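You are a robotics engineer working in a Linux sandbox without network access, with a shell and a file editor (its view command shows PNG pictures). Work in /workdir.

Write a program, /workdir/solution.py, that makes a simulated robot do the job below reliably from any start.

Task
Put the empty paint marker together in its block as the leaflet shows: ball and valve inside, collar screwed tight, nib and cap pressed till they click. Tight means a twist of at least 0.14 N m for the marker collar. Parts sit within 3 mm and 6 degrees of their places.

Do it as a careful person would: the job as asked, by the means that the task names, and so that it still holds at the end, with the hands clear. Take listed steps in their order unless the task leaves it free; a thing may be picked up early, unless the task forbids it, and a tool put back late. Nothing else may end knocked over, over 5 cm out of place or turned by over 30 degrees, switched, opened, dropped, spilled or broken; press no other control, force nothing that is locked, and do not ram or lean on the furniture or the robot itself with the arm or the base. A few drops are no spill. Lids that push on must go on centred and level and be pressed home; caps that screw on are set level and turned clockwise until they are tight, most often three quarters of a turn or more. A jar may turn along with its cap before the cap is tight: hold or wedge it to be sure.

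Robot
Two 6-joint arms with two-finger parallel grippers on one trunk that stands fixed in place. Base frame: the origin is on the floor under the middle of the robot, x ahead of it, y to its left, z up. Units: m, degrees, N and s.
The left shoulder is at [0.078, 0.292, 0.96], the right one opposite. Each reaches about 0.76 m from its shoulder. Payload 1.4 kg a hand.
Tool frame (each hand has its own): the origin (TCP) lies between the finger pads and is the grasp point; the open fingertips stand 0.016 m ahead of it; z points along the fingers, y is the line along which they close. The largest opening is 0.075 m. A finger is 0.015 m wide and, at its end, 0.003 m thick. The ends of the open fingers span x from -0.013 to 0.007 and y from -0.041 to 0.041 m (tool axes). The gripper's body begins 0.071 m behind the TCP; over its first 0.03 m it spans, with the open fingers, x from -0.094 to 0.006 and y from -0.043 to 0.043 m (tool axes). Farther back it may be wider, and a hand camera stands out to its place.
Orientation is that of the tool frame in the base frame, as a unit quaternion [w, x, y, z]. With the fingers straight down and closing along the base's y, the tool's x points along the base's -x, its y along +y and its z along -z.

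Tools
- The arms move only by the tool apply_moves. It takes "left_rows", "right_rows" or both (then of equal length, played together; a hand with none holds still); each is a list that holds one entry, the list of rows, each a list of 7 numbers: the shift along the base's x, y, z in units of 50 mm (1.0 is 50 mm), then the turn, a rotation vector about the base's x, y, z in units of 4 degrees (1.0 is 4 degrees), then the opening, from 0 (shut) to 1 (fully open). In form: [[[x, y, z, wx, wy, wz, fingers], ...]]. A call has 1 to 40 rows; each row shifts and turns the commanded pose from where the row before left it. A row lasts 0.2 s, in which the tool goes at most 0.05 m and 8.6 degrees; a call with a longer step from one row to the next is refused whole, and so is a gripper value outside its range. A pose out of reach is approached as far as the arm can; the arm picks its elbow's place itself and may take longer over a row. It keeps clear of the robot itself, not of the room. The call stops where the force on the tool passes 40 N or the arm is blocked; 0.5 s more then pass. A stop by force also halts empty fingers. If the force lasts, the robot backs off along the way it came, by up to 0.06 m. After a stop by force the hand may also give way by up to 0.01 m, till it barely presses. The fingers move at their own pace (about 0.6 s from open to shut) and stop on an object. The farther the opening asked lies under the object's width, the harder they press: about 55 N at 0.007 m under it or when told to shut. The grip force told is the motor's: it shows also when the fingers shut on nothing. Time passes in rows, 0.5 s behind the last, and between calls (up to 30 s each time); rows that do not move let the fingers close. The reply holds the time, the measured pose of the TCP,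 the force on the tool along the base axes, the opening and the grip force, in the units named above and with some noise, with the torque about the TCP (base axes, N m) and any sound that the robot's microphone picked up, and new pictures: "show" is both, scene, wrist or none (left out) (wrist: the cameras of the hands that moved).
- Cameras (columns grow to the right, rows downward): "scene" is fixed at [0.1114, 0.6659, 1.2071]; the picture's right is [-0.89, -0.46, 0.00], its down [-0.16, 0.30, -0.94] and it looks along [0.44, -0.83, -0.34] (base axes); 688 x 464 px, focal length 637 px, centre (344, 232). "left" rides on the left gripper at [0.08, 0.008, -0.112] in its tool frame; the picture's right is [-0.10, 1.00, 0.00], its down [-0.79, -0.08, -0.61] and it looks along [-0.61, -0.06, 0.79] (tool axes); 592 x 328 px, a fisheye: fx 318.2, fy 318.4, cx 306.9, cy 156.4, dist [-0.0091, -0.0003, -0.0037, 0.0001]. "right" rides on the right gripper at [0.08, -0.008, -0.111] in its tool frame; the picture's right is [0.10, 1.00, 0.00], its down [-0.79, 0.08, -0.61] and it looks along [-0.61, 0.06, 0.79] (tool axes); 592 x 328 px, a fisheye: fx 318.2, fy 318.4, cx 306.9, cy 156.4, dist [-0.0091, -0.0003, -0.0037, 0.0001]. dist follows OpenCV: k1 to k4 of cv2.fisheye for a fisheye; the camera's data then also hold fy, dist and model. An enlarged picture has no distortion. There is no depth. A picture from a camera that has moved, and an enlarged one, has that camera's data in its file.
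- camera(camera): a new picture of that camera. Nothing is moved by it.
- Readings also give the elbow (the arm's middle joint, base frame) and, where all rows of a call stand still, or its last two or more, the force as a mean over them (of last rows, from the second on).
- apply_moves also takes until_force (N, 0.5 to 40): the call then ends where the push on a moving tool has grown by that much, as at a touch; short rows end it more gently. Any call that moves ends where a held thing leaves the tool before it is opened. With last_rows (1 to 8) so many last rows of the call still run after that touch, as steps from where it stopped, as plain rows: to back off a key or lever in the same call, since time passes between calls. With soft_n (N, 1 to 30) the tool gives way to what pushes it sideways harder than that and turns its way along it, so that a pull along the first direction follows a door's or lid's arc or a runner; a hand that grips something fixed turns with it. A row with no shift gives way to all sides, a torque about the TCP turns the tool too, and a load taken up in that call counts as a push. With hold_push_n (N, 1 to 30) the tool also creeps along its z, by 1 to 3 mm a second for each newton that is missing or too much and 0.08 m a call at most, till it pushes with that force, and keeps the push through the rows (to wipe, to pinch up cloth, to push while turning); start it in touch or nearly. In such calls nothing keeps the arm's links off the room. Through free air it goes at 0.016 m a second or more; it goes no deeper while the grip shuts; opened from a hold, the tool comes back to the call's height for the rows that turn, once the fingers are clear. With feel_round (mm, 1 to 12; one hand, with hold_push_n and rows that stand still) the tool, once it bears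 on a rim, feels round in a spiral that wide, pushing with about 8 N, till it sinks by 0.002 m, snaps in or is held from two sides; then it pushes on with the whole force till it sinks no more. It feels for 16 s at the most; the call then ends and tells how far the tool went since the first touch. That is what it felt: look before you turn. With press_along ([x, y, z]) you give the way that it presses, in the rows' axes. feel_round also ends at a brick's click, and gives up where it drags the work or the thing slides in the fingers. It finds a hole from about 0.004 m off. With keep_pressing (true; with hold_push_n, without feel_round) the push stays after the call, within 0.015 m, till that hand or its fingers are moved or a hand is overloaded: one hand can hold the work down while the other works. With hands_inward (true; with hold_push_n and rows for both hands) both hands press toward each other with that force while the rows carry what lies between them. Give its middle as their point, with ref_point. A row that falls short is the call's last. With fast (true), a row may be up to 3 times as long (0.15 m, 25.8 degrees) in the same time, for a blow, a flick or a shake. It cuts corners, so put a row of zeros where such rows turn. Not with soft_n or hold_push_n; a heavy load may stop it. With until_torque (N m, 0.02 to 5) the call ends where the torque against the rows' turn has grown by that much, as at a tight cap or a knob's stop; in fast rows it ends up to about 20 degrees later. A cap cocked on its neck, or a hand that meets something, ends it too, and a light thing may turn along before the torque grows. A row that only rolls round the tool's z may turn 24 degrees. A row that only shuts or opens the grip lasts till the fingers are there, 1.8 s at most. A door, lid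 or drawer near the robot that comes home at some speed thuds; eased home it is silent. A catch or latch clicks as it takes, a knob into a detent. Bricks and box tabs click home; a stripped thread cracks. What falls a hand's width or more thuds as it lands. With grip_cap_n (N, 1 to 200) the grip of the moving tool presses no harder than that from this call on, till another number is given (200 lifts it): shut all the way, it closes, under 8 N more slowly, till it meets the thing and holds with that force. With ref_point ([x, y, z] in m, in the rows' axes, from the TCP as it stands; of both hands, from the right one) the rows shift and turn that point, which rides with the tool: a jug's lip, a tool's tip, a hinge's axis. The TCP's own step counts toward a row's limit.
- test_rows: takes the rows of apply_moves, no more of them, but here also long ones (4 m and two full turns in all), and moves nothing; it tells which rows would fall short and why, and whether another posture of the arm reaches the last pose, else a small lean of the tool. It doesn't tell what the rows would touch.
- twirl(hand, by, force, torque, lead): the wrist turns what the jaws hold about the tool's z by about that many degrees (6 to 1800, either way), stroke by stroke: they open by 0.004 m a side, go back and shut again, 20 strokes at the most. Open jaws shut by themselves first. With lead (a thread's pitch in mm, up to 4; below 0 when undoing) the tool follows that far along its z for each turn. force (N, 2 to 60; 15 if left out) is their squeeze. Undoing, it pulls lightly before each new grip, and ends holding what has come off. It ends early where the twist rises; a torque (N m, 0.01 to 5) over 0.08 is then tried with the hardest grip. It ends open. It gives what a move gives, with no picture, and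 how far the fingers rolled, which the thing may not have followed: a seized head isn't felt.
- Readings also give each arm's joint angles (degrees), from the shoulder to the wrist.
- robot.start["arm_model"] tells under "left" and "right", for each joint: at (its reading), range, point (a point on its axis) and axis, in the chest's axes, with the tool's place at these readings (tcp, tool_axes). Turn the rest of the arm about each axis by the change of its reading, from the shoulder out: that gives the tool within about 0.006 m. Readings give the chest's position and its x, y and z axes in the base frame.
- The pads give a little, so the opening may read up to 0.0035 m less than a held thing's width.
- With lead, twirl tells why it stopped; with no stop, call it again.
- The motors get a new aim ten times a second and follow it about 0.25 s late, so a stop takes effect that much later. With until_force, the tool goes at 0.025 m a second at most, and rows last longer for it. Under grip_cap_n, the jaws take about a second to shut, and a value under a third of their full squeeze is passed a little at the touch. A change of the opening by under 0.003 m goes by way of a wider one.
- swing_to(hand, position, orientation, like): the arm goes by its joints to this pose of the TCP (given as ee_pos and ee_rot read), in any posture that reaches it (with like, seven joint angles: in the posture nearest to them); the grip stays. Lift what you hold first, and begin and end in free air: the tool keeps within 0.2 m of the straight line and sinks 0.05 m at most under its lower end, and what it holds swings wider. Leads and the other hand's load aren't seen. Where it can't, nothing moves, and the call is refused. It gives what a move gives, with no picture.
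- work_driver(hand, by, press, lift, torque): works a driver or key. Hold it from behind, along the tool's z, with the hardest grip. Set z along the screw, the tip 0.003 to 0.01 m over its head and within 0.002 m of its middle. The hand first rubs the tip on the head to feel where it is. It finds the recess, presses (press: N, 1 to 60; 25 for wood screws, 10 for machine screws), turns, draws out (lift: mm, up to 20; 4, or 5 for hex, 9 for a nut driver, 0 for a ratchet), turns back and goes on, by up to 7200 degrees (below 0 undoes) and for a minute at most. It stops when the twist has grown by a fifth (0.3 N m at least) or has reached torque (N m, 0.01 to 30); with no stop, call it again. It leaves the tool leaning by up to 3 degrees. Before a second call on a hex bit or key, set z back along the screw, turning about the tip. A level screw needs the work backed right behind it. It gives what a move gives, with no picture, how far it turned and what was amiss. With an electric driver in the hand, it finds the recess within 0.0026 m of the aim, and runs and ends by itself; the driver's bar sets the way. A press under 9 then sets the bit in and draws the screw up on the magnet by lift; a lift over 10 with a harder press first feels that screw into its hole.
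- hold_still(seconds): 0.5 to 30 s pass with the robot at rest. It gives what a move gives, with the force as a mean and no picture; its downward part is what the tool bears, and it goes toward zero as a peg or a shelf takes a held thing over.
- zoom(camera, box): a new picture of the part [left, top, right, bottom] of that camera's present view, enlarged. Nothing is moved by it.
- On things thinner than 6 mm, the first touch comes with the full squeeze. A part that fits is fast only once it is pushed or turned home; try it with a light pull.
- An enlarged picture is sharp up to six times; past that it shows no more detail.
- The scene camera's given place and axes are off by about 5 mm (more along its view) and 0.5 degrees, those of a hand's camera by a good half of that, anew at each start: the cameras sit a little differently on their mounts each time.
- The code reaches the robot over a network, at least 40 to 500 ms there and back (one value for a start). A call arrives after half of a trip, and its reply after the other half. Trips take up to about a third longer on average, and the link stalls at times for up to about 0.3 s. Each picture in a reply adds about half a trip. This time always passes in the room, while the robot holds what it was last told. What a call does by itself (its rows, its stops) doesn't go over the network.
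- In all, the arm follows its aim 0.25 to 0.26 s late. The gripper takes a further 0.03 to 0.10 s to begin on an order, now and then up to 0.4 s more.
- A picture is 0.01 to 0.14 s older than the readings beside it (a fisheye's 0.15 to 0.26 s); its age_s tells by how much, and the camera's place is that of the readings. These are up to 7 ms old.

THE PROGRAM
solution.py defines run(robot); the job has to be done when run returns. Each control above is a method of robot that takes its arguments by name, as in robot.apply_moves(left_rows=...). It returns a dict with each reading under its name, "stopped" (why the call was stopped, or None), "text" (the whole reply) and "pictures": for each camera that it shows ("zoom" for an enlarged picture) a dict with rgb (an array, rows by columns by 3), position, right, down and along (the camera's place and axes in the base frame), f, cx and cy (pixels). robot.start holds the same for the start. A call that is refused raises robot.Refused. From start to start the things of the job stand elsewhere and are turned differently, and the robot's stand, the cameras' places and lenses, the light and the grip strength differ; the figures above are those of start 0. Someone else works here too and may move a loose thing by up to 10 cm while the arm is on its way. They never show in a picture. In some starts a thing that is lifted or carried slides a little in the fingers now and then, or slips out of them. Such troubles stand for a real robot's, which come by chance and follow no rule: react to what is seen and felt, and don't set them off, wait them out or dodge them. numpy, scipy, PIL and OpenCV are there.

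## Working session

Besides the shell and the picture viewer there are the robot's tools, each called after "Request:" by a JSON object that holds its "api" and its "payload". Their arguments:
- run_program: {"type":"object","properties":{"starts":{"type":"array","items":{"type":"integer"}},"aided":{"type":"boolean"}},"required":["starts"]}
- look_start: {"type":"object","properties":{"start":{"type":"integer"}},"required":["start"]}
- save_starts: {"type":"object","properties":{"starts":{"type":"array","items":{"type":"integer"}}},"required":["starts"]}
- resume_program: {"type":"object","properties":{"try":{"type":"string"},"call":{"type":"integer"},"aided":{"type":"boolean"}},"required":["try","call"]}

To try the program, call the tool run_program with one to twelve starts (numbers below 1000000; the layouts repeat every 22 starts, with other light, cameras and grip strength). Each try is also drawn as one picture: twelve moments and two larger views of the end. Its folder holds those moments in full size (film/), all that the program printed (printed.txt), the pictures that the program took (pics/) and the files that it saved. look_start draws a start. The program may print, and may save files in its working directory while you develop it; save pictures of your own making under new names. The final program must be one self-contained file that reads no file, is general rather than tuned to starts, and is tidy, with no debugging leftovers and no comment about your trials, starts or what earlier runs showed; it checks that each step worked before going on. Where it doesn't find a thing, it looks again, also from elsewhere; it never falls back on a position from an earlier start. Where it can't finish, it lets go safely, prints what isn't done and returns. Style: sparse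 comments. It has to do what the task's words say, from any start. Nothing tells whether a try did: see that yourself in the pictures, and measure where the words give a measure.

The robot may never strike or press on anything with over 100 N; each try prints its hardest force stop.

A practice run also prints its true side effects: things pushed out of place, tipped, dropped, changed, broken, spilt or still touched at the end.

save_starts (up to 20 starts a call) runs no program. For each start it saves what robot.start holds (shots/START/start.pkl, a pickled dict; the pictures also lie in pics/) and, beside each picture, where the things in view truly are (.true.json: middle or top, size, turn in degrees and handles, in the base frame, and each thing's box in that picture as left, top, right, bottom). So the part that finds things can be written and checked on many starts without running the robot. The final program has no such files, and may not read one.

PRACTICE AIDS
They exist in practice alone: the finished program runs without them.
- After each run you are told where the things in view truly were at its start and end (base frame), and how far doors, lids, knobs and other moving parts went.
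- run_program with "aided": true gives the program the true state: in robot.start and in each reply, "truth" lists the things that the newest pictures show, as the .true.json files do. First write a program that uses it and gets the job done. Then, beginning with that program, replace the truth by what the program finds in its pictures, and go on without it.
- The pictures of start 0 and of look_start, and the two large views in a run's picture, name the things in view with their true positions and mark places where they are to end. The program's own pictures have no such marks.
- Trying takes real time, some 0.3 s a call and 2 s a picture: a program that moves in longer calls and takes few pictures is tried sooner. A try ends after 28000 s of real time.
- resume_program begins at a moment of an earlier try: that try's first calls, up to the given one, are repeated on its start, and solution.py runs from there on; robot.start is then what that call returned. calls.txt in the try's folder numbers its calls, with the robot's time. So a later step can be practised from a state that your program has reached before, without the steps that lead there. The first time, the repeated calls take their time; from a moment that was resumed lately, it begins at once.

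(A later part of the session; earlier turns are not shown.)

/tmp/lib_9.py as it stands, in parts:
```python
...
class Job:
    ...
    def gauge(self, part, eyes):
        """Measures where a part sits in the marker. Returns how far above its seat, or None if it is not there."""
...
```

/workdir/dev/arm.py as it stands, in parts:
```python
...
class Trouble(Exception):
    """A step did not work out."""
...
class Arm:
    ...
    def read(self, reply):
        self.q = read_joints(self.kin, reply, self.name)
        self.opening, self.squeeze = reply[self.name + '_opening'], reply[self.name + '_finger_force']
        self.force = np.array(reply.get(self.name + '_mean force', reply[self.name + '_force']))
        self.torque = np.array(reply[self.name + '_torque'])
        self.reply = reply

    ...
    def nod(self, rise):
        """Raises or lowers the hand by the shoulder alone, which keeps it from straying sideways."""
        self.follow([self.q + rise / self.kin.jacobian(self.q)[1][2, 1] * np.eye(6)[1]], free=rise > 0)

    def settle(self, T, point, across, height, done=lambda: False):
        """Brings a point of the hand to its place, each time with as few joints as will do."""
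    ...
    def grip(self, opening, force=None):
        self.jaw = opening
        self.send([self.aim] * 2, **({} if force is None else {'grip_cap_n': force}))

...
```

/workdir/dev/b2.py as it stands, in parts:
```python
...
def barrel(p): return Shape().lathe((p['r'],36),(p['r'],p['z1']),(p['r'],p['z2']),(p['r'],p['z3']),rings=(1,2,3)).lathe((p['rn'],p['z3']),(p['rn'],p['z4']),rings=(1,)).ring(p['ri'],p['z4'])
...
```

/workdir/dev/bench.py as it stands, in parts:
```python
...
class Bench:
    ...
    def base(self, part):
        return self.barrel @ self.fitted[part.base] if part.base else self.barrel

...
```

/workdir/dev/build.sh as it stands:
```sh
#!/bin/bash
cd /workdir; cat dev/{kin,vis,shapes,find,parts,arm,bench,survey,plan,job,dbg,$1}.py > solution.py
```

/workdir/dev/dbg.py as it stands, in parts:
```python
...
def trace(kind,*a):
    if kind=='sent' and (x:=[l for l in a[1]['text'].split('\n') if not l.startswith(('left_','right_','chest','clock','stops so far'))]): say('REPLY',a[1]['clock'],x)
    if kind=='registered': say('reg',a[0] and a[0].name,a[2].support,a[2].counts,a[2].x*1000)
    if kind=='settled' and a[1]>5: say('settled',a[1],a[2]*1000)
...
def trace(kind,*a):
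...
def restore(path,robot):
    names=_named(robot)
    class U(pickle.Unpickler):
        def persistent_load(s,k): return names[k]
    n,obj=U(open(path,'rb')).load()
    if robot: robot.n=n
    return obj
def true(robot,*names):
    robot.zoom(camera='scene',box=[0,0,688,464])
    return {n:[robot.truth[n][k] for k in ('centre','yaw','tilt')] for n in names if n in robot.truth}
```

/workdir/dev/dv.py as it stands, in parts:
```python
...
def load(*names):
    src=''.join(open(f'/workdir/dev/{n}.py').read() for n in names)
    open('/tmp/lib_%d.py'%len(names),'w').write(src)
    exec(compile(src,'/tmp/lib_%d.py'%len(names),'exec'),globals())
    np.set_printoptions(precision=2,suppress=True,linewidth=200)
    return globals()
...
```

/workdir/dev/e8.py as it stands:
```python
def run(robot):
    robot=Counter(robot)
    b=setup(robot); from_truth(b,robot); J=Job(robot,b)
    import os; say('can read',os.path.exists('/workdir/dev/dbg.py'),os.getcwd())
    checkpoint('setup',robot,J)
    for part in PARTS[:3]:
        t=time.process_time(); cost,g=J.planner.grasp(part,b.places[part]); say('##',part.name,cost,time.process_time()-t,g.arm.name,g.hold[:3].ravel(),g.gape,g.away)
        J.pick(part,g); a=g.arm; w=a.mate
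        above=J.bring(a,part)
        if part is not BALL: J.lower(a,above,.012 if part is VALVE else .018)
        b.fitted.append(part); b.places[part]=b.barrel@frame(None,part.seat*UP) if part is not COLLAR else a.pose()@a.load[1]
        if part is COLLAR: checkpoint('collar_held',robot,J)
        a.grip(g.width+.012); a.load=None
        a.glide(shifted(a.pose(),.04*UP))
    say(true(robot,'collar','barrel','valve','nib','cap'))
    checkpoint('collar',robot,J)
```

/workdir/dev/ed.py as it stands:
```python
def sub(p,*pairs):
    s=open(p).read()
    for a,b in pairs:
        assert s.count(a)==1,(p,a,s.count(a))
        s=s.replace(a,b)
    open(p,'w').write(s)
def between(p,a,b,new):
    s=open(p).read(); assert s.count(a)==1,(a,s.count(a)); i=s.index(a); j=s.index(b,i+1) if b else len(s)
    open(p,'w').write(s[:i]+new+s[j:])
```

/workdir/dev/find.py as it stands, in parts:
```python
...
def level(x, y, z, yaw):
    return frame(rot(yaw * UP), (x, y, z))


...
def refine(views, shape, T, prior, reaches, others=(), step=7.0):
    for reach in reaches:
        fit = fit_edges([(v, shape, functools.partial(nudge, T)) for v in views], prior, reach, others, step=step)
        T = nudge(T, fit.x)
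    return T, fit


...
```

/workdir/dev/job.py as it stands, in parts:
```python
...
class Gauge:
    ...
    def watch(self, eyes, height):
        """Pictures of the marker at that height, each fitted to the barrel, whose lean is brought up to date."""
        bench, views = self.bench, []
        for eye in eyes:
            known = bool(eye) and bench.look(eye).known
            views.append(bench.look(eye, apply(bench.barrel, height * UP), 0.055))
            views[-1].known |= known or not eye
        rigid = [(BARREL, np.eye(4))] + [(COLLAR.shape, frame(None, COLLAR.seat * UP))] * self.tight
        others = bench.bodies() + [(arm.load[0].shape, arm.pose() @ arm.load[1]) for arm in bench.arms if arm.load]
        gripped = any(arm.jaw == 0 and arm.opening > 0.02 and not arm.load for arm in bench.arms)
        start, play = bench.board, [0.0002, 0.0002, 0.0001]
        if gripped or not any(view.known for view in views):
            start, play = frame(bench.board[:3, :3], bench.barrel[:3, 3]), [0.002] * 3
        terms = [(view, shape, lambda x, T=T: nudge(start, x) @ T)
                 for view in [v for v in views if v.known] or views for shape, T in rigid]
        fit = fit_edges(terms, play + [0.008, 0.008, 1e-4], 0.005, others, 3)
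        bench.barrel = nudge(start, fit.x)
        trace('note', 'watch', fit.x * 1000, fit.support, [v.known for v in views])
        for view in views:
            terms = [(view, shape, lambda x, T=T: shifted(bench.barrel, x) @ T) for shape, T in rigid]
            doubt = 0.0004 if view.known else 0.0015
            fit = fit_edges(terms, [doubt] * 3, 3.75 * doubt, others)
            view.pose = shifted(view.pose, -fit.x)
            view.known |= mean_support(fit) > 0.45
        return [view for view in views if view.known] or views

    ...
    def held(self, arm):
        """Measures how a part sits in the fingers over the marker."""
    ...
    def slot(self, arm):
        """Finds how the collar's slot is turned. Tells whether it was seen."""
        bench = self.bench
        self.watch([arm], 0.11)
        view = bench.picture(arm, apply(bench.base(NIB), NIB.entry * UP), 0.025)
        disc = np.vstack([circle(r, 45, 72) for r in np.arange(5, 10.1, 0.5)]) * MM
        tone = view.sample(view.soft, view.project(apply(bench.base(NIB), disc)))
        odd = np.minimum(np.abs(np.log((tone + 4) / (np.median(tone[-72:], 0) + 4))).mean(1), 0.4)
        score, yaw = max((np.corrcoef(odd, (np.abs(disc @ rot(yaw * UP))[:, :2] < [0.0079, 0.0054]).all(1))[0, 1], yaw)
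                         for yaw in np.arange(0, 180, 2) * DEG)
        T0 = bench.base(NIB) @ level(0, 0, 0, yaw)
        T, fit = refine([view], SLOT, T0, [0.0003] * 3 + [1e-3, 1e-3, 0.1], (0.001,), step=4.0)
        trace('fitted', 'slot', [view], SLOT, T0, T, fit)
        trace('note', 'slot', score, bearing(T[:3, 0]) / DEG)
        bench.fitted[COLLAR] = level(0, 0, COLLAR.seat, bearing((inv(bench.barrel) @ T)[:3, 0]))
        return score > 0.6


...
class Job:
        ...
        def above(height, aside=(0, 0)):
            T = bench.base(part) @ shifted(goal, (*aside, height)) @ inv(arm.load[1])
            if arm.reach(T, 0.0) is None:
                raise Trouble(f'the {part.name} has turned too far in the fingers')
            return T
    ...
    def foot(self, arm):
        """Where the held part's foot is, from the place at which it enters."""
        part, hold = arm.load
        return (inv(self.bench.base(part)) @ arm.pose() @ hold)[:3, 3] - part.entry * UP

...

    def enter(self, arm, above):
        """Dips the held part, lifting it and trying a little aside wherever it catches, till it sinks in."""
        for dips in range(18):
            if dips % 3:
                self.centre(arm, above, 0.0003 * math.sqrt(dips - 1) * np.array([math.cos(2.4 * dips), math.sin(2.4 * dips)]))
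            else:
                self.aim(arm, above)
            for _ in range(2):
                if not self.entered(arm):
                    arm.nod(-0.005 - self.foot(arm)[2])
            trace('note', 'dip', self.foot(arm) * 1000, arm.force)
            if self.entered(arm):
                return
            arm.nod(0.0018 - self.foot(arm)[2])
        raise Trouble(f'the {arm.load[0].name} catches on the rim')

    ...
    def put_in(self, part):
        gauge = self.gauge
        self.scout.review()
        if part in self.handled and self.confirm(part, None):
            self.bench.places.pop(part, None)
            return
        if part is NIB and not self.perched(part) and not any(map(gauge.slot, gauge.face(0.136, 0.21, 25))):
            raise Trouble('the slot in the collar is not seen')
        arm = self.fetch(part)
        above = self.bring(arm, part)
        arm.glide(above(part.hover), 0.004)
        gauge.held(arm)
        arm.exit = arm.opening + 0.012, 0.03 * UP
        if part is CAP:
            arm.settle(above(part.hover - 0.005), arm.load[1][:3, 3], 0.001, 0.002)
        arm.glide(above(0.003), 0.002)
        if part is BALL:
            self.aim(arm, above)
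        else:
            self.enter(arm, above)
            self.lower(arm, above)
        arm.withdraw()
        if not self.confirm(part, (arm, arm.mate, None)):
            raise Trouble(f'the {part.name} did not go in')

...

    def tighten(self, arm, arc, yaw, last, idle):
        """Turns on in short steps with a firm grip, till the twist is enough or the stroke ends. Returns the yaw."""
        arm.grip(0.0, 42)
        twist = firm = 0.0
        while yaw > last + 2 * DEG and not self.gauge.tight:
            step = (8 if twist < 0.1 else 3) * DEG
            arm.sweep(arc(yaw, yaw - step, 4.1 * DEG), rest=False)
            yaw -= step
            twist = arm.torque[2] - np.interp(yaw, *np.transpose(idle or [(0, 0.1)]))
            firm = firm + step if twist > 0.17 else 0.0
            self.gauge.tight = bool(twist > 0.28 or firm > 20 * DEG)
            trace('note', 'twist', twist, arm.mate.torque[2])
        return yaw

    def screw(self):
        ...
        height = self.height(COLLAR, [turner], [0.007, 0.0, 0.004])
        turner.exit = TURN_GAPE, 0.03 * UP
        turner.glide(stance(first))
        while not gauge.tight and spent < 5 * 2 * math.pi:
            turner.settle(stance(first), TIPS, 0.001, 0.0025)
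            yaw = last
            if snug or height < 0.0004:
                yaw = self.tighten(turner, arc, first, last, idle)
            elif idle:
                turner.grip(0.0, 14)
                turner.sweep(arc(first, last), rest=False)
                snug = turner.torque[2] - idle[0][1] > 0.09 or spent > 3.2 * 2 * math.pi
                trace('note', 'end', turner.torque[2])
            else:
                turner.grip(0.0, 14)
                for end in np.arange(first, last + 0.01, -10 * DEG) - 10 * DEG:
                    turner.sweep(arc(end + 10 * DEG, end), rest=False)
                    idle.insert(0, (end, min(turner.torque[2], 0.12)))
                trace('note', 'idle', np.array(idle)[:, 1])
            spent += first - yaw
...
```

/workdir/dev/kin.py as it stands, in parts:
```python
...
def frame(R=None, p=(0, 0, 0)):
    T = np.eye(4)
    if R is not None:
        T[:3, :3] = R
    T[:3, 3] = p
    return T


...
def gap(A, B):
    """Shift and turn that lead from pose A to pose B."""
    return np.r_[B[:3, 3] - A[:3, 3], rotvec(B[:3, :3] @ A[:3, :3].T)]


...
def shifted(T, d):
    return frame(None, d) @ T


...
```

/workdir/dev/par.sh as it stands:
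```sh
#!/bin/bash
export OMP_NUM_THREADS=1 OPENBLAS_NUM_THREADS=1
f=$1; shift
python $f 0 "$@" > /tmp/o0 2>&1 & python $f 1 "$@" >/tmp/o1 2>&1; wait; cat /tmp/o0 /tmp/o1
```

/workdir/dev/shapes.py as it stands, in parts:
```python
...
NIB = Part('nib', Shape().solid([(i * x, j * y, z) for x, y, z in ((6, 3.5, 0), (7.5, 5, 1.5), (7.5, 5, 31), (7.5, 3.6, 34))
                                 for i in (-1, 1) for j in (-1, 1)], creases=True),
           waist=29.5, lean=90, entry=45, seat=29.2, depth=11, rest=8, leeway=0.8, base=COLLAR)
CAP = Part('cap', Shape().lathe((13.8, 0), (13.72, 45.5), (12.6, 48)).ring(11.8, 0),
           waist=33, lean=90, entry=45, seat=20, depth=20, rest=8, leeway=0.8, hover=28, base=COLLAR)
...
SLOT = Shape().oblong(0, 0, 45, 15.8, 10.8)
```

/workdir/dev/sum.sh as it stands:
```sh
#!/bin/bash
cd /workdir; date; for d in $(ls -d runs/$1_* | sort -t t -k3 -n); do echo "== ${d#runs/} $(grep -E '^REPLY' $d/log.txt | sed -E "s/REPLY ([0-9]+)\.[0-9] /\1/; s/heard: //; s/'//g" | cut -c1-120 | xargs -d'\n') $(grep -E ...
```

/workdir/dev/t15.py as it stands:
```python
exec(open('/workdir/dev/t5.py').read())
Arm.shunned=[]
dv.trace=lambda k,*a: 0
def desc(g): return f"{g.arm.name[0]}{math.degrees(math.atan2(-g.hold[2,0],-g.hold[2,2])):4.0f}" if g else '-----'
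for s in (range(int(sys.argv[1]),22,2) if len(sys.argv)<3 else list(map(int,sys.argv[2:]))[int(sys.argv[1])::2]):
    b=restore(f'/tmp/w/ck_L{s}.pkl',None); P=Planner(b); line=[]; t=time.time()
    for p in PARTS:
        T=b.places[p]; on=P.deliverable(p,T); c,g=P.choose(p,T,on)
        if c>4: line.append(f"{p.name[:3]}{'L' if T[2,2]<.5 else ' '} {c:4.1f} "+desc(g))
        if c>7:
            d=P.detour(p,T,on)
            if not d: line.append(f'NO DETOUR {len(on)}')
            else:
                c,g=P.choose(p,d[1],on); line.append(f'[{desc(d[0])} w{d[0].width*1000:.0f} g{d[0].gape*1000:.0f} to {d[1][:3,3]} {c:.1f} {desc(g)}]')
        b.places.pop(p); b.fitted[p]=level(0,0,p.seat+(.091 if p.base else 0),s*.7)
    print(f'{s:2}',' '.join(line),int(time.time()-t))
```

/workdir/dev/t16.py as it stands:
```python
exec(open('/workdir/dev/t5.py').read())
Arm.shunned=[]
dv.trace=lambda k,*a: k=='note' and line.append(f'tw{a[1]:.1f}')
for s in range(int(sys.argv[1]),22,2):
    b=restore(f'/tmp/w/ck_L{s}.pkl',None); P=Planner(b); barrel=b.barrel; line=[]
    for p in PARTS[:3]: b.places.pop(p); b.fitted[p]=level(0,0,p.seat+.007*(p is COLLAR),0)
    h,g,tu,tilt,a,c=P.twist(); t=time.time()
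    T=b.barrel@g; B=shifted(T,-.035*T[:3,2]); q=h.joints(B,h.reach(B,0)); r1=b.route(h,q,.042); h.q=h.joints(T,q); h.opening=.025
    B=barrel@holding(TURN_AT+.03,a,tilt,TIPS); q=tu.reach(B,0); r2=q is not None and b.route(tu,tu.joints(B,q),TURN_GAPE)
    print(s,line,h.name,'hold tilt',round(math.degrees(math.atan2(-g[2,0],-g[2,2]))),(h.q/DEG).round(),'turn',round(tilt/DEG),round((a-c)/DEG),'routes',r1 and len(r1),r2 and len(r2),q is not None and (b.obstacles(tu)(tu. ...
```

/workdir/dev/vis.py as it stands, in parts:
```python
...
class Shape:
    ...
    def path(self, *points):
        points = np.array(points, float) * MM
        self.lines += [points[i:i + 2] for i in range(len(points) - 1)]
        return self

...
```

```bash
cd /workdir && cat > /tmp/p.py <<'EOF'
import sys; sys.path.insert(0,'/workdir/dev')
from ed import *
sub('dev/job.py',
("            start, play = frame(bench.board[:3, :3], bench.barrel[:3, 3]), [0.002] * 3\n",
 "            start, play = shifted(start, gap(start, bench.barrel)[:3] * [1, 1, 0]), [0.002, 0.002, 1e-5]\n"),
("[0.0002, 0.0002, 0.0001]\n","[0.0002, 0.0002, 1e-5]\n"),
('''        if part is CAP:
            arm.settle(above(part.hover - 0.005), arm.load[1][:3, 3], 0.001, 0.002)
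''','''        if part is CAP:
            self.pass_nib(arm, above)
'''),
('''    def enter(self, arm, above):
''','''    def pass_nib(self, arm, above):
        """Brings the cap's mouth down past the tip of the nib."""
        tip = NIB.seat + NIB.length - CAP.entry
        for _ in range(5):
            arm.settle(above(tip + 0.004), arm.load[1][:3, 3], 0.001, 0.002)
            arm.nod(tip - 0.008 - self.foot(arm)[2])
            trace('note', 'pass', self.foot(arm) * 1000)
            if self.foot(arm)[2] < tip - 0.004:
                return
            arm.nod(tip + 0.006 - self.foot(arm)[2])
            self.gauge.held(arm)
        raise Trouble('the cap catches on the nib')

    def enter(self, arm, above):
'''),
('''    def tighten(self, arm, arc, yaw, last, idle):
        """Turns on in short steps with a firm grip, till the twist is enough or the stroke ends. Returns the yaw."""
        arm.grip(0.0, 42)
''','''    def hold_collar(self, arm, force):
        arm.grip(0.0, force)
        trace('note', 'collar grip', arm.opening * 1000)
        if abs(arm.opening - 0.022) > 0.005:
            raise Trouble('the fingers missed the collar')

    def tighten(self, arm, arc, yaw, last, idle):
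        """Turns on in short steps with a firm grip, till the twist is enough or the stroke ends. Returns the yaw."""
        self.hold_collar(arm, 42)
'''),
('''            elif idle:
                turner.grip(0.0, 14)
''','''            elif idle:
                self.hold_collar(turner, 14)
'''),
('''            else:
                turner.grip(0.0, 14)
''','''            else:
                self.hold_collar(turner, 14)
'''),
('''        T0 = bench.base(NIB) @ level(0, 0, 0, yaw)
        T, fit = refine([view], SLOT, T0, [0.0003] * 3 + [1e-3, 1e-3, 0.1], (0.001,), step=4.0)
        trace('fitted', 'slot', [view], SLOT, T0, T, fit)
''','''        T = refine([view], SLOT, bench.base(NIB) @ level(0, 0, 0, yaw), [0.0003] * 3 + [1e-3, 1e-3, 0.1], (0.001,), step=4.0)[0]
'''))
EOF
python /tmp/p.py; python - <<'EOF'
import json,glob
xs=[]
for s in range(40):
    seen={}
    for f in glob.glob(f'/workdir/shots/{s}/**/*.true.json',recursive=True):
        d=json.load(open(f)); d=d if isinstance(d,list) else [v for v in d.values() if isinstance(v,list)][0]
        for t in d:
            if t['name'].split()[-1] in 'ball valve collar nib cap'.split(): seen[t['name'].split()[-1]]=t['centre']
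    xs+=[(c[0],c[1],s,n) for n,c in seen.items()]
print(sorted(xs)[:10])
EOF
time dev/par.sh dev/t15.py | sort -n
```

```text
[(0.231, -0.113, 9, 'cap'), (0.231, -0.113, 31, 'cap'), (0.304, 0.037, 13, 'nib'), (0.304, 0.037, 35, 'nib'), (0.325, -0.01, 12, 'nib'), (0.325, -0.01, 34, 'nib'), (0.336, -0.062, 10, 'nib'), (0.336, -0.062, 32, 'nib'), (0.34, -0.057, 5, 'valve'), (0.34, -0.057, 27, 'valve')]
                                             ^^^^^^^^
                                             ^^^^^^^^
                      ~~~~~~~~~~~~~^^^^^
                      ~~~~~~~~~~~~~^^^^^
                   ~~~~~~~~~~~~~~~^^^^^^^^^^^^^^^^^^^^^^^^^^^^^^^^^^^^^^^^^^^
                   ~~~~~~~~~~~~~~~^^^^^^^^^^^^^^^^^^^^^^^^^^^^^^^^^^^^^^^^^^^
    T=b.places[p]; on=P.deliverable(p,T); c,g=P.choose(p,T,on)
    T=b.places[p]; on=P.deliverable(p,T); c,g=P.choose(p,T,on)
    beside = {arm: bench.obstacles(arm, [part, BARREL, *bench.fitted], False) for arm in bench.arms}
    beside = {arm: bench.obstacles(arm, [part, BARREL, *bench.fitted], False) for arm in bench.arms}
    hand = hand_spheres(round(opening / MM), self.eye)
    hand = hand_spheres(round(opening / MM), self.eye)
    theirs = mate.spheres(mate.q, mate.opening, mate.load)
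    theirs = mate.spheres(mate.q, mate.opening, mate.load)
  File "/tmp/lib_11.py", line 1052, in obstacles
  File "/tmp/lib_11.py", line 1052, in obstacles
  File "/tmp/lib_11.py", line 1541, in deliverable
  File "/tmp/lib_11.py", line 1541, in deliverable
  File "/tmp/lib_11.py", line 835, in spheres
  File "/tmp/lib_11.py", line 835, in spheres
  File "/workdir/dev/t15.py", line 8, in <module>
  File "/workdir/dev/t15.py", line 8, in <module>
AttributeError: 'Arm' object has no attribute 'eye'
AttributeError: 'Arm' object has no attribute 'eye'
Traceback (most recent call last):
Traceback (most recent call last):
real	0m0.573s
user	0m0.931s
sys	0m0.111s
```

```bash
cd /workdir && python - <<'EOF'
import re
s=open('dev/dbg.py').read()
s=s.replace("    if robot: robot.n=n\n","    if robot: robot.n=n\n    b=obj.bench if hasattr(obj,'bench') else obj[0] if isinstance(obj,tuple) else obj\n    for a in b.arms: a.__dict__.update({'eye':8 if a.name=='left' else -8,'in_step':True,'shunned':[],**a.__dict__})\n")
open('dev/dbg.py','w').write(s)
EOF
time dev/par.sh dev/t15.py | sort -n; dev/par.sh dev/t16.py | sort -n | cut -c1-100
```

```text
 0  3
 1  4
 2 colL  inf ----- [r 140 w27 g43 to [0.4  0.21 0.74] 2.0 l  65] 3
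 3 nibL  inf ----- [l -22 w34 g50 to [ 0.34 -0.01  0.75] 3.3 r  65] cap   4.0 l  60 16
 4 colL  4.6 l -45 2
 5 colL  inf ----- [r -99 w23 g39 to [0.33 0.04 0.76] 2.6 l  70] nibL  4.3 r  60 capL  4.6 l -45 7
 6  5
 7  2
 8 val   6.1 r  45 colL  inf ----- [r-130 w47 g63 to [0.26 0.28 0.75] 3.6 l  85] 14
 9 valL  8.8 r -65 [r -92 w19 g35 to [ 0.33 -0.23  0.76] 1.7 r  50] capL  inf ----- [r-118 w28 g44 to [ 0.29 -0.2   0.77] 1.5 r  55] 7
10  5
11  3
12 colL  6.4 r  85 nibL  7.5 l  90 [r -83 w16 g32 to [ 0.33 -0.23  0.77] 5.2 r  80] 5
13 colL  inf ----- [l -99 w23 g39 to [ 0.33 -0.06  0.75] 3.1 r  85] 5
14  4
15 colL  4.1 r -45 2
16  3
17 nib   inf ----- [r  44 w15 g31 to [0.4  0.12 0.74] 1.1 l  35] 9
18 bal   4.0 l -15 8
19  4
20 capL  4.9 l -55 5
21 colL  inf ----- [r 138 w27 g43 to [0.28 0.24 0.75] 1.8 l  60] 5
0 ['tw4.0'] left hold tilt -54 [10. 74. 46. 54. 35. 99.] turn 68 90 routes 1 1 [ 9. 60. 40.] 0
1 ['tw3.3'] right hold tilt -62 [20. 75. 46. 52. 26. 92.] turn 45 110 routes 1 1 [ 9. 60. 27.] 0
2 ['tw3.7'] right hold tilt -62 [ 13.  76.  46.  47.  28. 104.] turn 57 90 routes 1 1 [ 9. 60. 25.] 
3 ['tw3.2'] right hold tilt -62 [26. 71. 55. 55. 27. 88.] turn 45 110 routes 1 1 [ 9. 60. 30.] 0
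4 ['tw7.4'] left hold tilt 77 [ 12.  48. 115. -53.  54. -10.] turn 78 50 routes 2 1 [10. 60. 21.] 0
5 ['tw2.7'] left hold tilt -62 [ 66.  76.  45.  64. 153. -83.] turn 0 110 routes 2 2 [11. 60. 28.] 0
6 ['tw3.1'] right hold tilt -62 [26. 73. 51. 58. 28. 86.] turn 45 110 routes 1 1 [ 9. 60. 29.] 0
7 ['tw6.1'] left hold tilt -47 [ 22.  79.  31.  53.  45. 115.] turn 78 90 routes 1 1 [10. 60. 40.] 0
8 ['tw3.7'] right hold tilt -54 [26. 68. 55. 56. 34. 87.] turn 57 100 routes 1 1 [ 9. 60. 22.] 0
9 ['tw2.9'] left hold tilt -54 [ 67.  65.  64.  44. 147. -94.] turn 0 90 routes 2 2 [12. 60. 20.] 0
10 ['tw2.9'] left hold tilt -54 [ 66.  65.  64.  45. 146. -97.] turn 0 90 routes 2 2 [12. 60. 20.] 0
11 ['tw3.5'] left hold tilt -54 [ 6. 69. 57. 64. 37. 79.] turn 68 100 routes 1 1 [ 9. 60. 40.] 0
12 ['tw3.0'] left hold tilt -54 [ 65.  64.  65.  44. 143. -95.] turn 0 90 routes 2 2 [12. 60. 19.] 0
13 ['tw3.1'] right hold tilt -54 [ 61.  71.  52.  58. 144. -97.] turn 0 90 routes 3 1 [11. 60. 19.] 
14 ['tw3.7'] right hold tilt -62 [ 23.  79.  39.  50.  31. 107.] turn 45 110 routes 1 1 [ 9. 60. 25.
15 ['tw3.7'] right hold tilt -62 [ 7. 70. 56. 46. 25. 94.] turn 68 100 routes 1 1 [ 9. 60. 25.] 0
16 ['tw3.4'] right hold tilt -62 [14. 68. 60. 47. 26. 96.] turn 57 110 routes 1 1 [ 9. 60. 25.] 0
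17 ['tw3.6'] left hold tilt -54 [11. 68. 58. 55. 36. 90.] turn 68 100 routes 1 1 [ 9. 60. 40.] 0
18 ['tw3.1'] right hold tilt -54 [  63.   64.   64.   45.  143. -101.] turn 0 90 routes 2 1 [12. 60.
19 ['tw3.3'] right hold tilt -62 [ 20.  67.  64.  32.  27. 101.] turn 45 110 routes 1 1 [ 9. 60. 25.
20 ['tw3.3'] right hold tilt -62 [ 23.  73.  52.  39.  28. 105.] turn 45 110 routes 1 1 [ 9. 60. 25.
21 ['tw2.9'] right hold tilt -54 [ 63.  68.  57.  54. 145. -86.] turn 0 90 routes 3 1 [11. 60. 18.] 
real	1m9.936s
user	2m11.663s
sys	0m0.114s
```

```bash
cd /workdir && dev/build.sh e15 && python -c "import ast;ast.parse(open('solution.py').read())"
```

```text
(no output)
```

Request:
{"api": "run_program", "payload": {"starts": [42,43,44,45,47,48,49,50,51,53,56,57]}}

```text
start 42: the program ran to its end; ended at 872 s after 585 calls; force stops 0; side effects: none; picture: runs/035_start42/film.png
truly, at the start (base frame, m): mixing ball middle [0.459, 0.171, 0.763], turned 44.0 degrees; marker valve middle [0.513, -0.043, 0.757], turned 60.0 degrees; marker collar middle [0.595, -0.105, 0.78], turned 40.0 degrees; felt nib middle [0.363, 0.049, 0.757], turned -135.0 degrees; jumbo marker cap middle [0.526, 0.214, 0.754], turned -50.0 degrees; empty marker barrel middle [0.509, 0.071, 0.81], turned -45.0 degrees; marker filling board middle [0.509, 0.071, 0.767], turned -45.0 degrees; paint marker leaflet middle [0.617, 0.31, 0.873], turned -49.0 degrees
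truly, at the end (base frame, m): marker valve middle [0.509, 0.072, 0.857], turned 74.0 degrees; marker collar middle [0.509, 0.071, 0.871], turned 70.0 degrees; felt nib middle [0.509, 0.071, 0.895], turned -110.0 degrees; jumbo marker cap middle [0.509, 0.071, 0.893], turned -170.0 degrees; paint marker leaflet middle [0.617, 0.31, 0.873], turned -49.0 degrees; empty marker barrel middle [0.509, 0.071, 0.81], turned -46.0 degrees; marker filling board middle [0.509, 0.071, 0.767], turned -45.0 degrees

start 43: the program ran to its end; ended at 146 s after 110 calls; force stops 0; side effects: none; picture: runs/035_start43/film.png
truly, at the start (base frame, m): mixing ball middle [0.419, 0.172, 0.763], turned 164.0 degrees; marker valve middle [0.513, -0.071, 0.775], turned -15.0 degrees; marker collar middle [0.628, 0.017, 0.753], turned 135.0 degrees; felt nib middle [0.436, -0.091, 0.757], turned 59.0 degrees; jumbo marker cap middle [0.422, -0.057, 0.753], turned 139.0 degrees; empty marker barrel middle [0.438, 0.071, 0.81], turned -45.0 degrees; marker filling board middle [0.438, 0.071, 0.767], turned -45.0 degrees; paint marker leaflet middle [0.634, 0.17, 0.873], turned -41.0 degrees
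truly, at the end (base frame, m): mixing ball middle [0.419, 0.172, 0.763], turned 164.0 degrees; marker valve middle [0.513, -0.071, 0.775], turned -15.0 degrees; marker collar middle [0.628, 0.017, 0.753], turned 135.0 degrees; felt nib middle [0.436, -0.091, 0.757], turned 59.0 degrees; jumbo marker cap middle [0.422, -0.057, 0.753], turned 139.0 degrees; empty marker barrel middle [0.438, 0.071, 0.81], turned -45.0 degrees; paint marker leaflet middle [0.634, 0.17, 0.873], turned -41.0 degrees; marker filling board middle [0.438, 0.071, 0.767], turned -45.0 degrees
the board and its leaflet were not found
the board and its leaflet were not found
the board and its leaflet were not found
the left hand could not be placed by its camera
the left hand could not be placed by its camera
the left hand could not be placed by its camera
FAILED ball

start 44: the program ran to its end; ended at 884 s after 542 calls; force stops 0; side effects: none; picture: runs/035_start44/film.png
truly, at the start (base frame, m): mixing ball middle [0.538, 0.167, 0.763], turned -108.0 degrees; marker valve middle [0.582, 0.169, 0.775], turned 52.0 degrees; marker collar middle [0.481, 0.163, 0.762], turned 114.0 degrees; felt nib middle [0.498, 0.032, 0.775], turned -74.0 degrees; jumbo marker cap middle [0.53, -0.098, 0.782], turned -72.0 degrees; empty marker barrel middle [0.56, 0.04, 0.81], turned -90.0 degrees; marker filling board middle [0.56, 0.04, 0.767], turned -90.0 degrees
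truly, at the end (base frame, m): marker valve middle [0.56, 0.041, 0.857], turned 21.0 degrees; marker collar middle [0.56, 0.041, 0.871], turned 81.0 degrees; felt nib middle [0.56, 0.041, 0.895], turned -99.0 degrees; jumbo marker cap middle [0.56, 0.041, 0.893], turned -73.0 degrees; empty marker barrel middle [0.56, 0.041, 0.81], turned -105.0 degrees

start 45: the program ran to its end; ended at 1825 s after 1105 calls; force stops 0; side effects: none; picture: runs/035_start45/film.png
truly, at the start (base frame, m): mixing ball middle [0.541, -0.152, 0.763], turned -167.0 degrees; marker valve middle [0.554, -0.002, 0.775], turned -96.0 degrees; marker collar middle [0.489, -0.114, 0.78], turned 100.0 degrees; felt nib middle [0.529, 0.082, 0.775], turned -86.0 degrees; jumbo marker cap middle [0.453, 0.168, 0.782], turned 101.0 degrees; empty marker barrel middle [0.51, 0.04, 0.81], turned -90.0 degrees; marker filling board middle [0.51, 0.04, 0.767], turned -90.0 degrees
truly, at the end (base frame, m): marker valve middle [0.508, 0.04, 0.857], turned -102.0 degrees; marker collar middle [0.508, 0.04, 0.871], turned 112.0 degrees; felt nib middle [0.508, 0.04, 0.895], turned -68.0 degrees; jumbo marker cap middle [0.508, 0.04, 0.893], turned 92.0 degrees; empty marker barrel middle [0.508, 0.04, 0.81], turned -108.0 degrees
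the right hand does not get to its place
the right hand does not get to its place
the right hand does not get to its place

start 47: the program ran to its end; ended at 919 s after 610 calls; force stops 0; side effects: none; picture: runs/035_start47/film.png
truly, at the start (base frame, m): mixing ball middle [0.547, 0.012, 0.763], turned 156.0 degrees; marker valve middle [0.413, 0.103, 0.775], turned -155.0 degrees; marker collar middle [0.52, -0.049, 0.78], turned -79.0 degrees; felt nib middle [0.427, -0.023, 0.747], turned -179.0 degrees; jumbo marker cap middle [0.472, 0.115, 0.782], turned -59.0 degrees; empty marker barrel middle [0.438, 0.071, 0.81], turned -45.0 degrees; marker filling board middle [0.438, 0.071, 0.767], turned -45.0 degrees; paint marker leaflet middle [0.605, 0.197, 0.873], turned -42.0 degrees
truly, at the end (base frame, m): marker valve middle [0.438, 0.071, 0.857], turned -135.0 degrees; marker collar middle [0.438, 0.071, 0.871], turned -63.0 degrees; felt nib middle [0.438, 0.071, 0.895], turned -63.0 degrees; jumbo marker cap middle [0.438, 0.071, 0.893], turned -46.0 degrees; paint marker leaflet middle [0.605, 0.197, 0.873], turned -42.0 degrees; empty marker barrel middle [0.438, 0.071, 0.81], turned -45.0 degrees; marker filling board middle [0.438, 0.072, 0.767], turned -45.0 degrees

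start 48: the program ran to its end; ended at 1269 s after 913 calls; force stops 0; side effects: none; picture: runs/035_start48/film.png
truly, at the start (base frame, m): mixing ball middle [0.602, 0.24, 0.763], turned 14.0 degrees; marker valve middle [0.503, 0.086, 0.775], turned -130.0 degrees; marker collar middle [0.454, 0.163, 0.753], turned 98.0 degrees; felt nib middle [0.456, -0.006, 0.757], turned 130.0 degrees; jumbo marker cap middle [0.528, 0.223, 0.782], turned 150.0 degrees; empty marker barrel middle [0.56, 0.09, 0.81], turned -90.0 degrees; marker filling board middle [0.56, 0.09, 0.767], turned -90.0 degrees
truly, at the end (base frame, m): marker valve middle [0.559, 0.089, 0.857], turned -129.0 degrees; marker collar middle [0.559, 0.089, 0.871], turned -165.0 degrees; felt nib middle [0.559, 0.089, 0.895], turned -165.0 degrees; jumbo marker cap middle [0.559, 0.089, 0.893], turned 127.0 degrees; empty marker barrel middle [0.559, 0.089, 0.81], turned -93.0 degrees; paint marker leaflet middle [0.753, 0.228, 0.873], turned -88.0 degrees; marker filling board middle [0.559, 0.089, 0.767], turned -90.0 degrees
the left hand does not get to its place
the left hand does not get to its place
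the left hand does not get to its place
the left hand does not get to its place
the left hand does not get to its place
the left arm fell short: out of reach

start 49: the program ran to its end; ended at 1093 s after 631 calls; force stops 0; side effects: none; picture: runs/035_start49/film.png
truly, at the start (base frame, m): mixing ball middle [0.366, -0.187, 0.763], turned -40.0 degrees; marker valve middle [0.34, -0.057, 0.757], turned -34.0 degrees; marker collar middle [0.496, -0.177, 0.753], turned 29.0 degrees; felt nib middle [0.407, 0.024, 0.745], turned -135.0 degrees; jumbo marker cap middle [0.623, -0.032, 0.753], turned -138.0 degrees; empty marker barrel middle [0.424, -0.085, 0.81], turned -135.0 degrees; marker filling board middle [0.424, -0.085, 0.767], turned -135.0 degrees; paint marker leaflet middle [0.664, -0.201, 0.873], turned -130.0 degrees
truly, at the end (base frame, m): mixing ball middle [0.429, -0.086, 0.766], turned -59.0 degrees; marker valve middle [0.424, -0.085, 0.857], turned -16.0 degrees; marker collar middle [0.424, -0.085, 0.871], turned 108.0 degrees; felt nib middle [0.424, -0.085, 0.895], turned 108.0 degrees; jumbo marker cap middle [0.424, -0.085, 0.893], turned 21.0 degrees; empty marker barrel middle [0.424, -0.085, 0.81], turned -136.0 degrees; paint marker leaflet middle [0.664, -0.201, 0.873], turned -130.0 degrees; marker filling board middle [0.424, -0.085, 0.767], turned -135.0 degrees
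the left hand does not get to its place

start 50: the program ran to its end; ended at 768 s after 504 calls; force stops 0; side effects: none; picture: runs/035_start50/film.png
truly, at the start (base frame, m): mixing ball middle [0.445, 0.005, 0.763], turned 29.0 degrees; marker valve middle [0.456, -0.054, 0.757], turned -157.0 degrees; marker collar middle [0.544, -0.069, 0.78], turned 20.0 degrees; felt nib middle [0.37, 0.016, 0.757], turned -53.0 degrees; jumbo marker cap middle [0.363, 0.067, 0.782], turned 52.0 degrees; empty marker barrel middle [0.438, 0.071, 0.81], turned -45.0 degrees; marker filling board middle [0.438, 0.071, 0.767], turned -45.0 degrees; paint marker leaflet middle [0.523, 0.307, 0.873], turned -34.0 degrees
truly, at the end (base frame, m): marker valve middle [0.439, 0.07, 0.857], turned -137.0 degrees; marker collar middle [0.438, 0.07, 0.871], turned 33.0 degrees; felt nib middle [0.438, 0.07, 0.895], turned 34.0 degrees; jumbo marker cap middle [0.438, 0.07, 0.893], turned 99.0 degrees; paint marker leaflet middle [0.523, 0.307, 0.873], turned -34.0 degrees; empty marker barrel middle [0.438, 0.07, 0.81], turned -46.0 degrees; marker filling board middle [0.439, 0.071, 0.767], turned -45.0 degrees

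start 51: the program ran to its end; ended at 1130 s after 727 calls; force stops 0; side effects: none; picture: runs/035_start51/film.png
truly, at the start (base frame, m): mixing ball middle [0.613, 0.117, 0.763], turned -166.0 degrees; marker valve middle [0.53, 0.067, 0.775], turned 54.0 degrees; marker collar middle [0.515, -0.253, 0.78], turned -168.0 degrees; felt nib middle [0.471, -0.091, 0.757], turned -169.0 degrees; jumbo marker cap middle [0.514, -0.189, 0.782], turned 21.0 degrees
truly, at the end (base frame, m): marker valve middle [0.576, -0.069, 0.857], turned 45.0 degrees; marker collar middle [0.576, -0.069, 0.875], turned 142.0 degrees; felt nib middle [0.471, -0.091, 0.757], turned -169.0 degrees; jumbo marker cap middle [0.528, -0.196, 0.782], turned 20.0 degrees; empty marker barrel middle [0.576, -0.069, 0.81], turned -75.0 degrees
the left arm fell short: stopped in row 8 (left hand): the arm was blocked (hand on the other arm); the commanded pose is now the measured one
the right hand does not get to its place
the right hand does not get to its place
the right hand does not get to its place
the right hand does not get to its place
the right hand does not get to its place
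FAILED collar

start 53: the program ran to its end; ended at 1114 s after 703 calls; force stops 0; side effects: none; picture: runs/035_start53/film.png
truly, at the start (base frame, m): mixing ball middle [0.575, -0.012, 0.763], turned -111.0 degrees; marker valve middle [0.485, -0.148, 0.748], turned -161.0 degrees; marker collar middle [0.426, 0.084, 0.753], turned -126.0 degrees; felt nib middle [0.355, -0.02, 0.757], turned 90.0 degrees; jumbo marker cap middle [0.231, -0.113, 0.754], turned 40.0 degrees; empty marker barrel middle [0.424, -0.085, 0.81], turned -135.0 degrees; marker filling board middle [0.424, -0.085, 0.767], turned -135.0 degrees; paint marker leaflet middle [0.572, -0.354, 0.873], turned -132.0 degrees
truly, at the end (base frame, m): marker valve middle [0.424, -0.085, 0.857], turned -33.0 degrees; marker collar middle [0.424, -0.085, 0.871], turned 38.0 degrees; felt nib middle [0.424, -0.085, 0.895], turned 38.0 degrees; jumbo marker cap middle [0.424, -0.085, 0.893], turned 11.0 degrees; paint marker leaflet middle [0.572, -0.354, 0.873], turned -132.0 degrees; empty marker barrel middle [0.424, -0.085, 0.81], turned -140.0 degrees; marker filling board middle [0.424, -0.085, 0.767], turned -135.0 degrees

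start 56: the program ran to its end; ended at 793 s after 522 calls; force stops 0; side effects: none; picture: runs/035_start56/film.png
truly, at the start (base frame, m): mixing ball middle [0.503, 0.025, 0.763], turned -13.0 degrees; marker valve middle [0.443, 0.045, 0.757], turned 122.0 degrees; marker collar middle [0.348, 0.009, 0.753], turned 58.0 degrees; felt nib middle [0.325, -0.01, 0.745], turned 110.0 degrees; jumbo marker cap middle [0.414, -0.142, 0.782], turned -153.0 degrees; empty marker barrel middle [0.424, -0.085, 0.81], turned -135.0 degrees; marker filling board middle [0.424, -0.085, 0.767], turned -135.0 degrees; paint marker leaflet middle [0.628, -0.257, 0.873], turned -133.0 degrees
truly, at the end (base frame, m): marker valve middle [0.426, -0.085, 0.857], turned 105.0 degrees; marker collar middle [0.425, -0.085, 0.871], turned -135.0 degrees; felt nib middle [0.425, -0.085, 0.895], turned -135.0 degrees; jumbo marker cap middle [0.425, -0.085, 0.893], turned -166.0 degrees; paint marker leaflet middle [0.628, -0.257, 0.873], turned -133.0 degrees; empty marker barrel middle [0.425, -0.085, 0.81], turned -136.0 degrees; marker filling board middle [0.425, -0.085, 0.767], turned -135.0 degrees

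start 57: the program ran to its end; ended at 932 s after 644 calls; force stops 0; side effects: none; picture: runs/035_start57/film.png
truly, at the start (base frame, m): mixing ball middle [0.404, 0.17, 0.763], turned 9.0 degrees; marker valve middle [0.511, -0.023, 0.775], turned -43.0 degrees; marker collar middle [0.529, 0.148, 0.753], turned 140.0 degrees; felt nib middle [0.304, 0.037, 0.757], turned -117.0 degrees; jumbo marker cap middle [0.56, 0.011, 0.782], turned -158.0 degrees; empty marker barrel middle [0.438, 0.071, 0.81], turned -45.0 degrees; marker filling board middle [0.438, 0.071, 0.767], turned -45.0 degrees; paint marker leaflet middle [0.58, 0.296, 0.873], turned -51.0 degrees
truly, at the end (base frame, m): mixing ball middle [0.437, 0.076, 0.766], turned 13.0 degrees; marker valve middle [0.439, 0.071, 0.857], turned -43.0 degrees; marker collar middle [0.438, 0.071, 0.871], turned 168.0 degrees; felt nib middle [0.438, 0.071, 0.895], turned -11.0 degrees; jumbo marker cap middle [0.438, 0.071, 0.893], turned -142.0 degrees; paint marker leaflet middle [0.58, 0.296, 0.873], turned -51.0 degrees; empty marker barrel middle [0.438, 0.071, 0.81], turned -42.0 degrees; marker filling board middle [0.438, 0.071, 0.767], turned -45.0 degrees
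```

```bash
cd /workdir && dev/sum.sh 035 | cut -c1-400
```

```text
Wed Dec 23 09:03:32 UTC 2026
== 035_start42 5["right joints allow a turn about the tools z of: [120.0, -120.0]"] 8["left joints allow a turn about the tools z of: [120.0, -120.0]"] 9["left joints allow a turn about the tools z of: [120.0, -120.0]"] 11["left joints allow a turn about the tools z of: [120.0, -120.0]"] 12["left joints allow a turn about the tools z of: [120.0, -120.0]"] 16["left joints allow a turn about the too
== 035_start43 5["left joints allow a turn about the tools z of: [120.0, -120.0]"] 8["right joints allow a turn about the tools z of: [120.0, -120.0]"] 34["left joints allow a turn about the tools z of: [120.0, -120.0]"] 35["left joints allow a turn about the tools z of: [120.0, -120.0]"] 37["left joints allow a turn about the tools z of: [120.0, -120.0]"] 38["left joints allow a turn about the to
  3 TROUBLE the board and its leaflet were not found [put_in, review, prepare, find_furniture]
  3 TROUBLE the left hand could not be placed by its camera [put_in, review, prepare]
== 035_start44 5["right joints allow a turn about the tools z of: [120.0, -120.0]"] 9["left joints allow a turn about the tools z of: [120.0, -120.0]"] 10["left joints allow a turn about the tools z of: [120.0, -120.0]"] 12["left joints allow a turn about the tools z of: [120.0, -120.0]"] 14["left joints allow a turn about the tools z of: [120.0, -120.0]"] 18["left joints allow a turn about the to
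== 035_start45 5["right joints allow a turn about the tools z of: [120.0, -120.0]"] 7["left joints allow a turn about the tools z of: [120.0, -120.0]"] 9["left joints allow a turn about the tools z of: [120.0, -120.0]"] 11["left joints allow a turn about the tools z of: [120.0, -120.0]"] 13["left joints allow a turn about the tools z of: [120.0, -120.0]"] 17["left joints allow a turn about the too
  1 TROUBLE the right hand does not get to its place [screw, hold_barrel, settle]
  2 TROUBLE the right hand does not get to its place [screw, settle]
== 035_start47 5["right joints allow a turn about the tools z of: [120.0, -120.0]"] 8["left joints allow a turn about the tools z of: [120.0, -120.0]"] 9["left joints allow a turn about the tools z of: [120.0, -120.0]"] 11["left joints allow a turn about the tools z of: [120.0, -120.0]"] 12["left joints allow a turn about the tools z of: [120.0, -120.0]"] 16["left joints allow a turn about the too
== 035_start48 5["right joints allow a turn about the tools z of: [120.0, -120.0]"] 8["left joints allow a turn about the tools z of: [120.0, -120.0]"] 10["left joints allow a turn about the tools z of: [120.0, -120.0]"] 12["left joints allow a turn about the tools z of: [120.0, -120.0]"] 13["left joints allow a turn about the tools z of: [120.0, -120.0]"] 17["left joints allow a turn about the to
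  3 TROUBLE the left hand does not get to its place [press, settle]
  1 TROUBLE the left hand does not get to its place [put_in, enter, aim, centre, settle]
  1 TROUBLE the left hand does not get to its place [press, settle]
  1 TROUBLE the left arm fell short: out of reach [attempt, recover, park, travel, follow, send]
== 035_start49 4["right joints allow a turn about the tools z of: [120.0, -120.0]"] 7["left joints allow a turn about the tools z of: [120.0, -120.0]"] 9["left joints allow a turn about the tools z of: [120.0, -120.0]"] 10["left joints allow a turn about the tools z of: [120.0, -120.0]"] 11["left joints allow a turn about the tools z of: [120.0, -120.0]"] 16["left joints allow a turn about the too
  1 TROUBLE the left hand does not get to its place [put_in, fetch, pick, settle]
== 035_start50 5["right joints allow a turn about the tools z of: [120.0, -120.0]"] 7["left joints allow a turn about the tools z of: [120.0, -120.0]"] 9["left joints allow a turn about the tools z of: [120.0, -120.0]"] 11["left joints allow a turn about the tools z of: [120.0, -120.0]"] 12["left joints allow a turn about the tools z of: [120.0, -120.0]"] 16["left joints allow a turn about the too
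== 035_start51 5["right joints allow a turn about the tools z of: [120.0, -120.0]"] 10["left joints allow a turn about the tools z of: [120.0, -120.0]"] 12["left joints allow a turn about the tools z of: [120.0, -120.0]"] 13["left joints allow a turn about the tools z of: [120.0, -120.0]"] 15["left joints allow a turn about the tools z of: [120.0, -120.0]"] 19["left joints allow a turn about the t
  1 TROUBLE the left arm fell short: stopped in row 8 (left hand): the arm was blocked (hand on the other arm); the commanded pose is now the measured one [screw, swe
  1 TROUBLE the right hand does not get to its place [screw, hold_barrel, settle]
  2 TROUBLE the right hand does not get to its place [screw, settle]
  1 TROUBLE the right hand does not get to its place [screw, hold_barrel, settle]
  1 TROUBLE the right hand does not get to its place [screw, settle]
== 035_start53 5["right joints allow a turn about the tools z of: [120.0, -120.0]"] 8["left joints allow a turn about the tools z of: [120.0, -120.0]"] 9["left joints allow a turn about the tools z of: [120.0, -120.0]"] 11["left joints allow a turn about the tools z of: [120.0, -120.0]"] 13["left joints allow a turn about the tools z of: [120.0, -120.0]"] 17["left joints allow a turn about the too
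== 035_start56 5["right joints allow a turn about the tools z of: [120.0, -120.0]"] 8["left joints allow a turn about the tools z of: [120.0, -120.0]"] 9["left joints allow a turn about the tools z of: [120.0, -120.0]"] 11["left joints allow a turn about the tools z of: [120.0, -120.0]"] 12["left joints allow a turn about the tools z of: [120.0, -120.0]"] 16["left joints allow a turn about the too
== 035_start57 5["right joints allow a turn about the tools z of: [120.0, -120.0]"] 8["left joints allow a turn about the tools z of: [120.0, -120.0]"] 10["left joints allow a turn about the tools z of: [120.0, -120.0]"] 11["left joints allow a turn about the tools z of: [120.0, -120.0]"] 12["left joints allow a turn about the tools z of: [120.0, -120.0]"] 16["left joints allow a turn about the to
```

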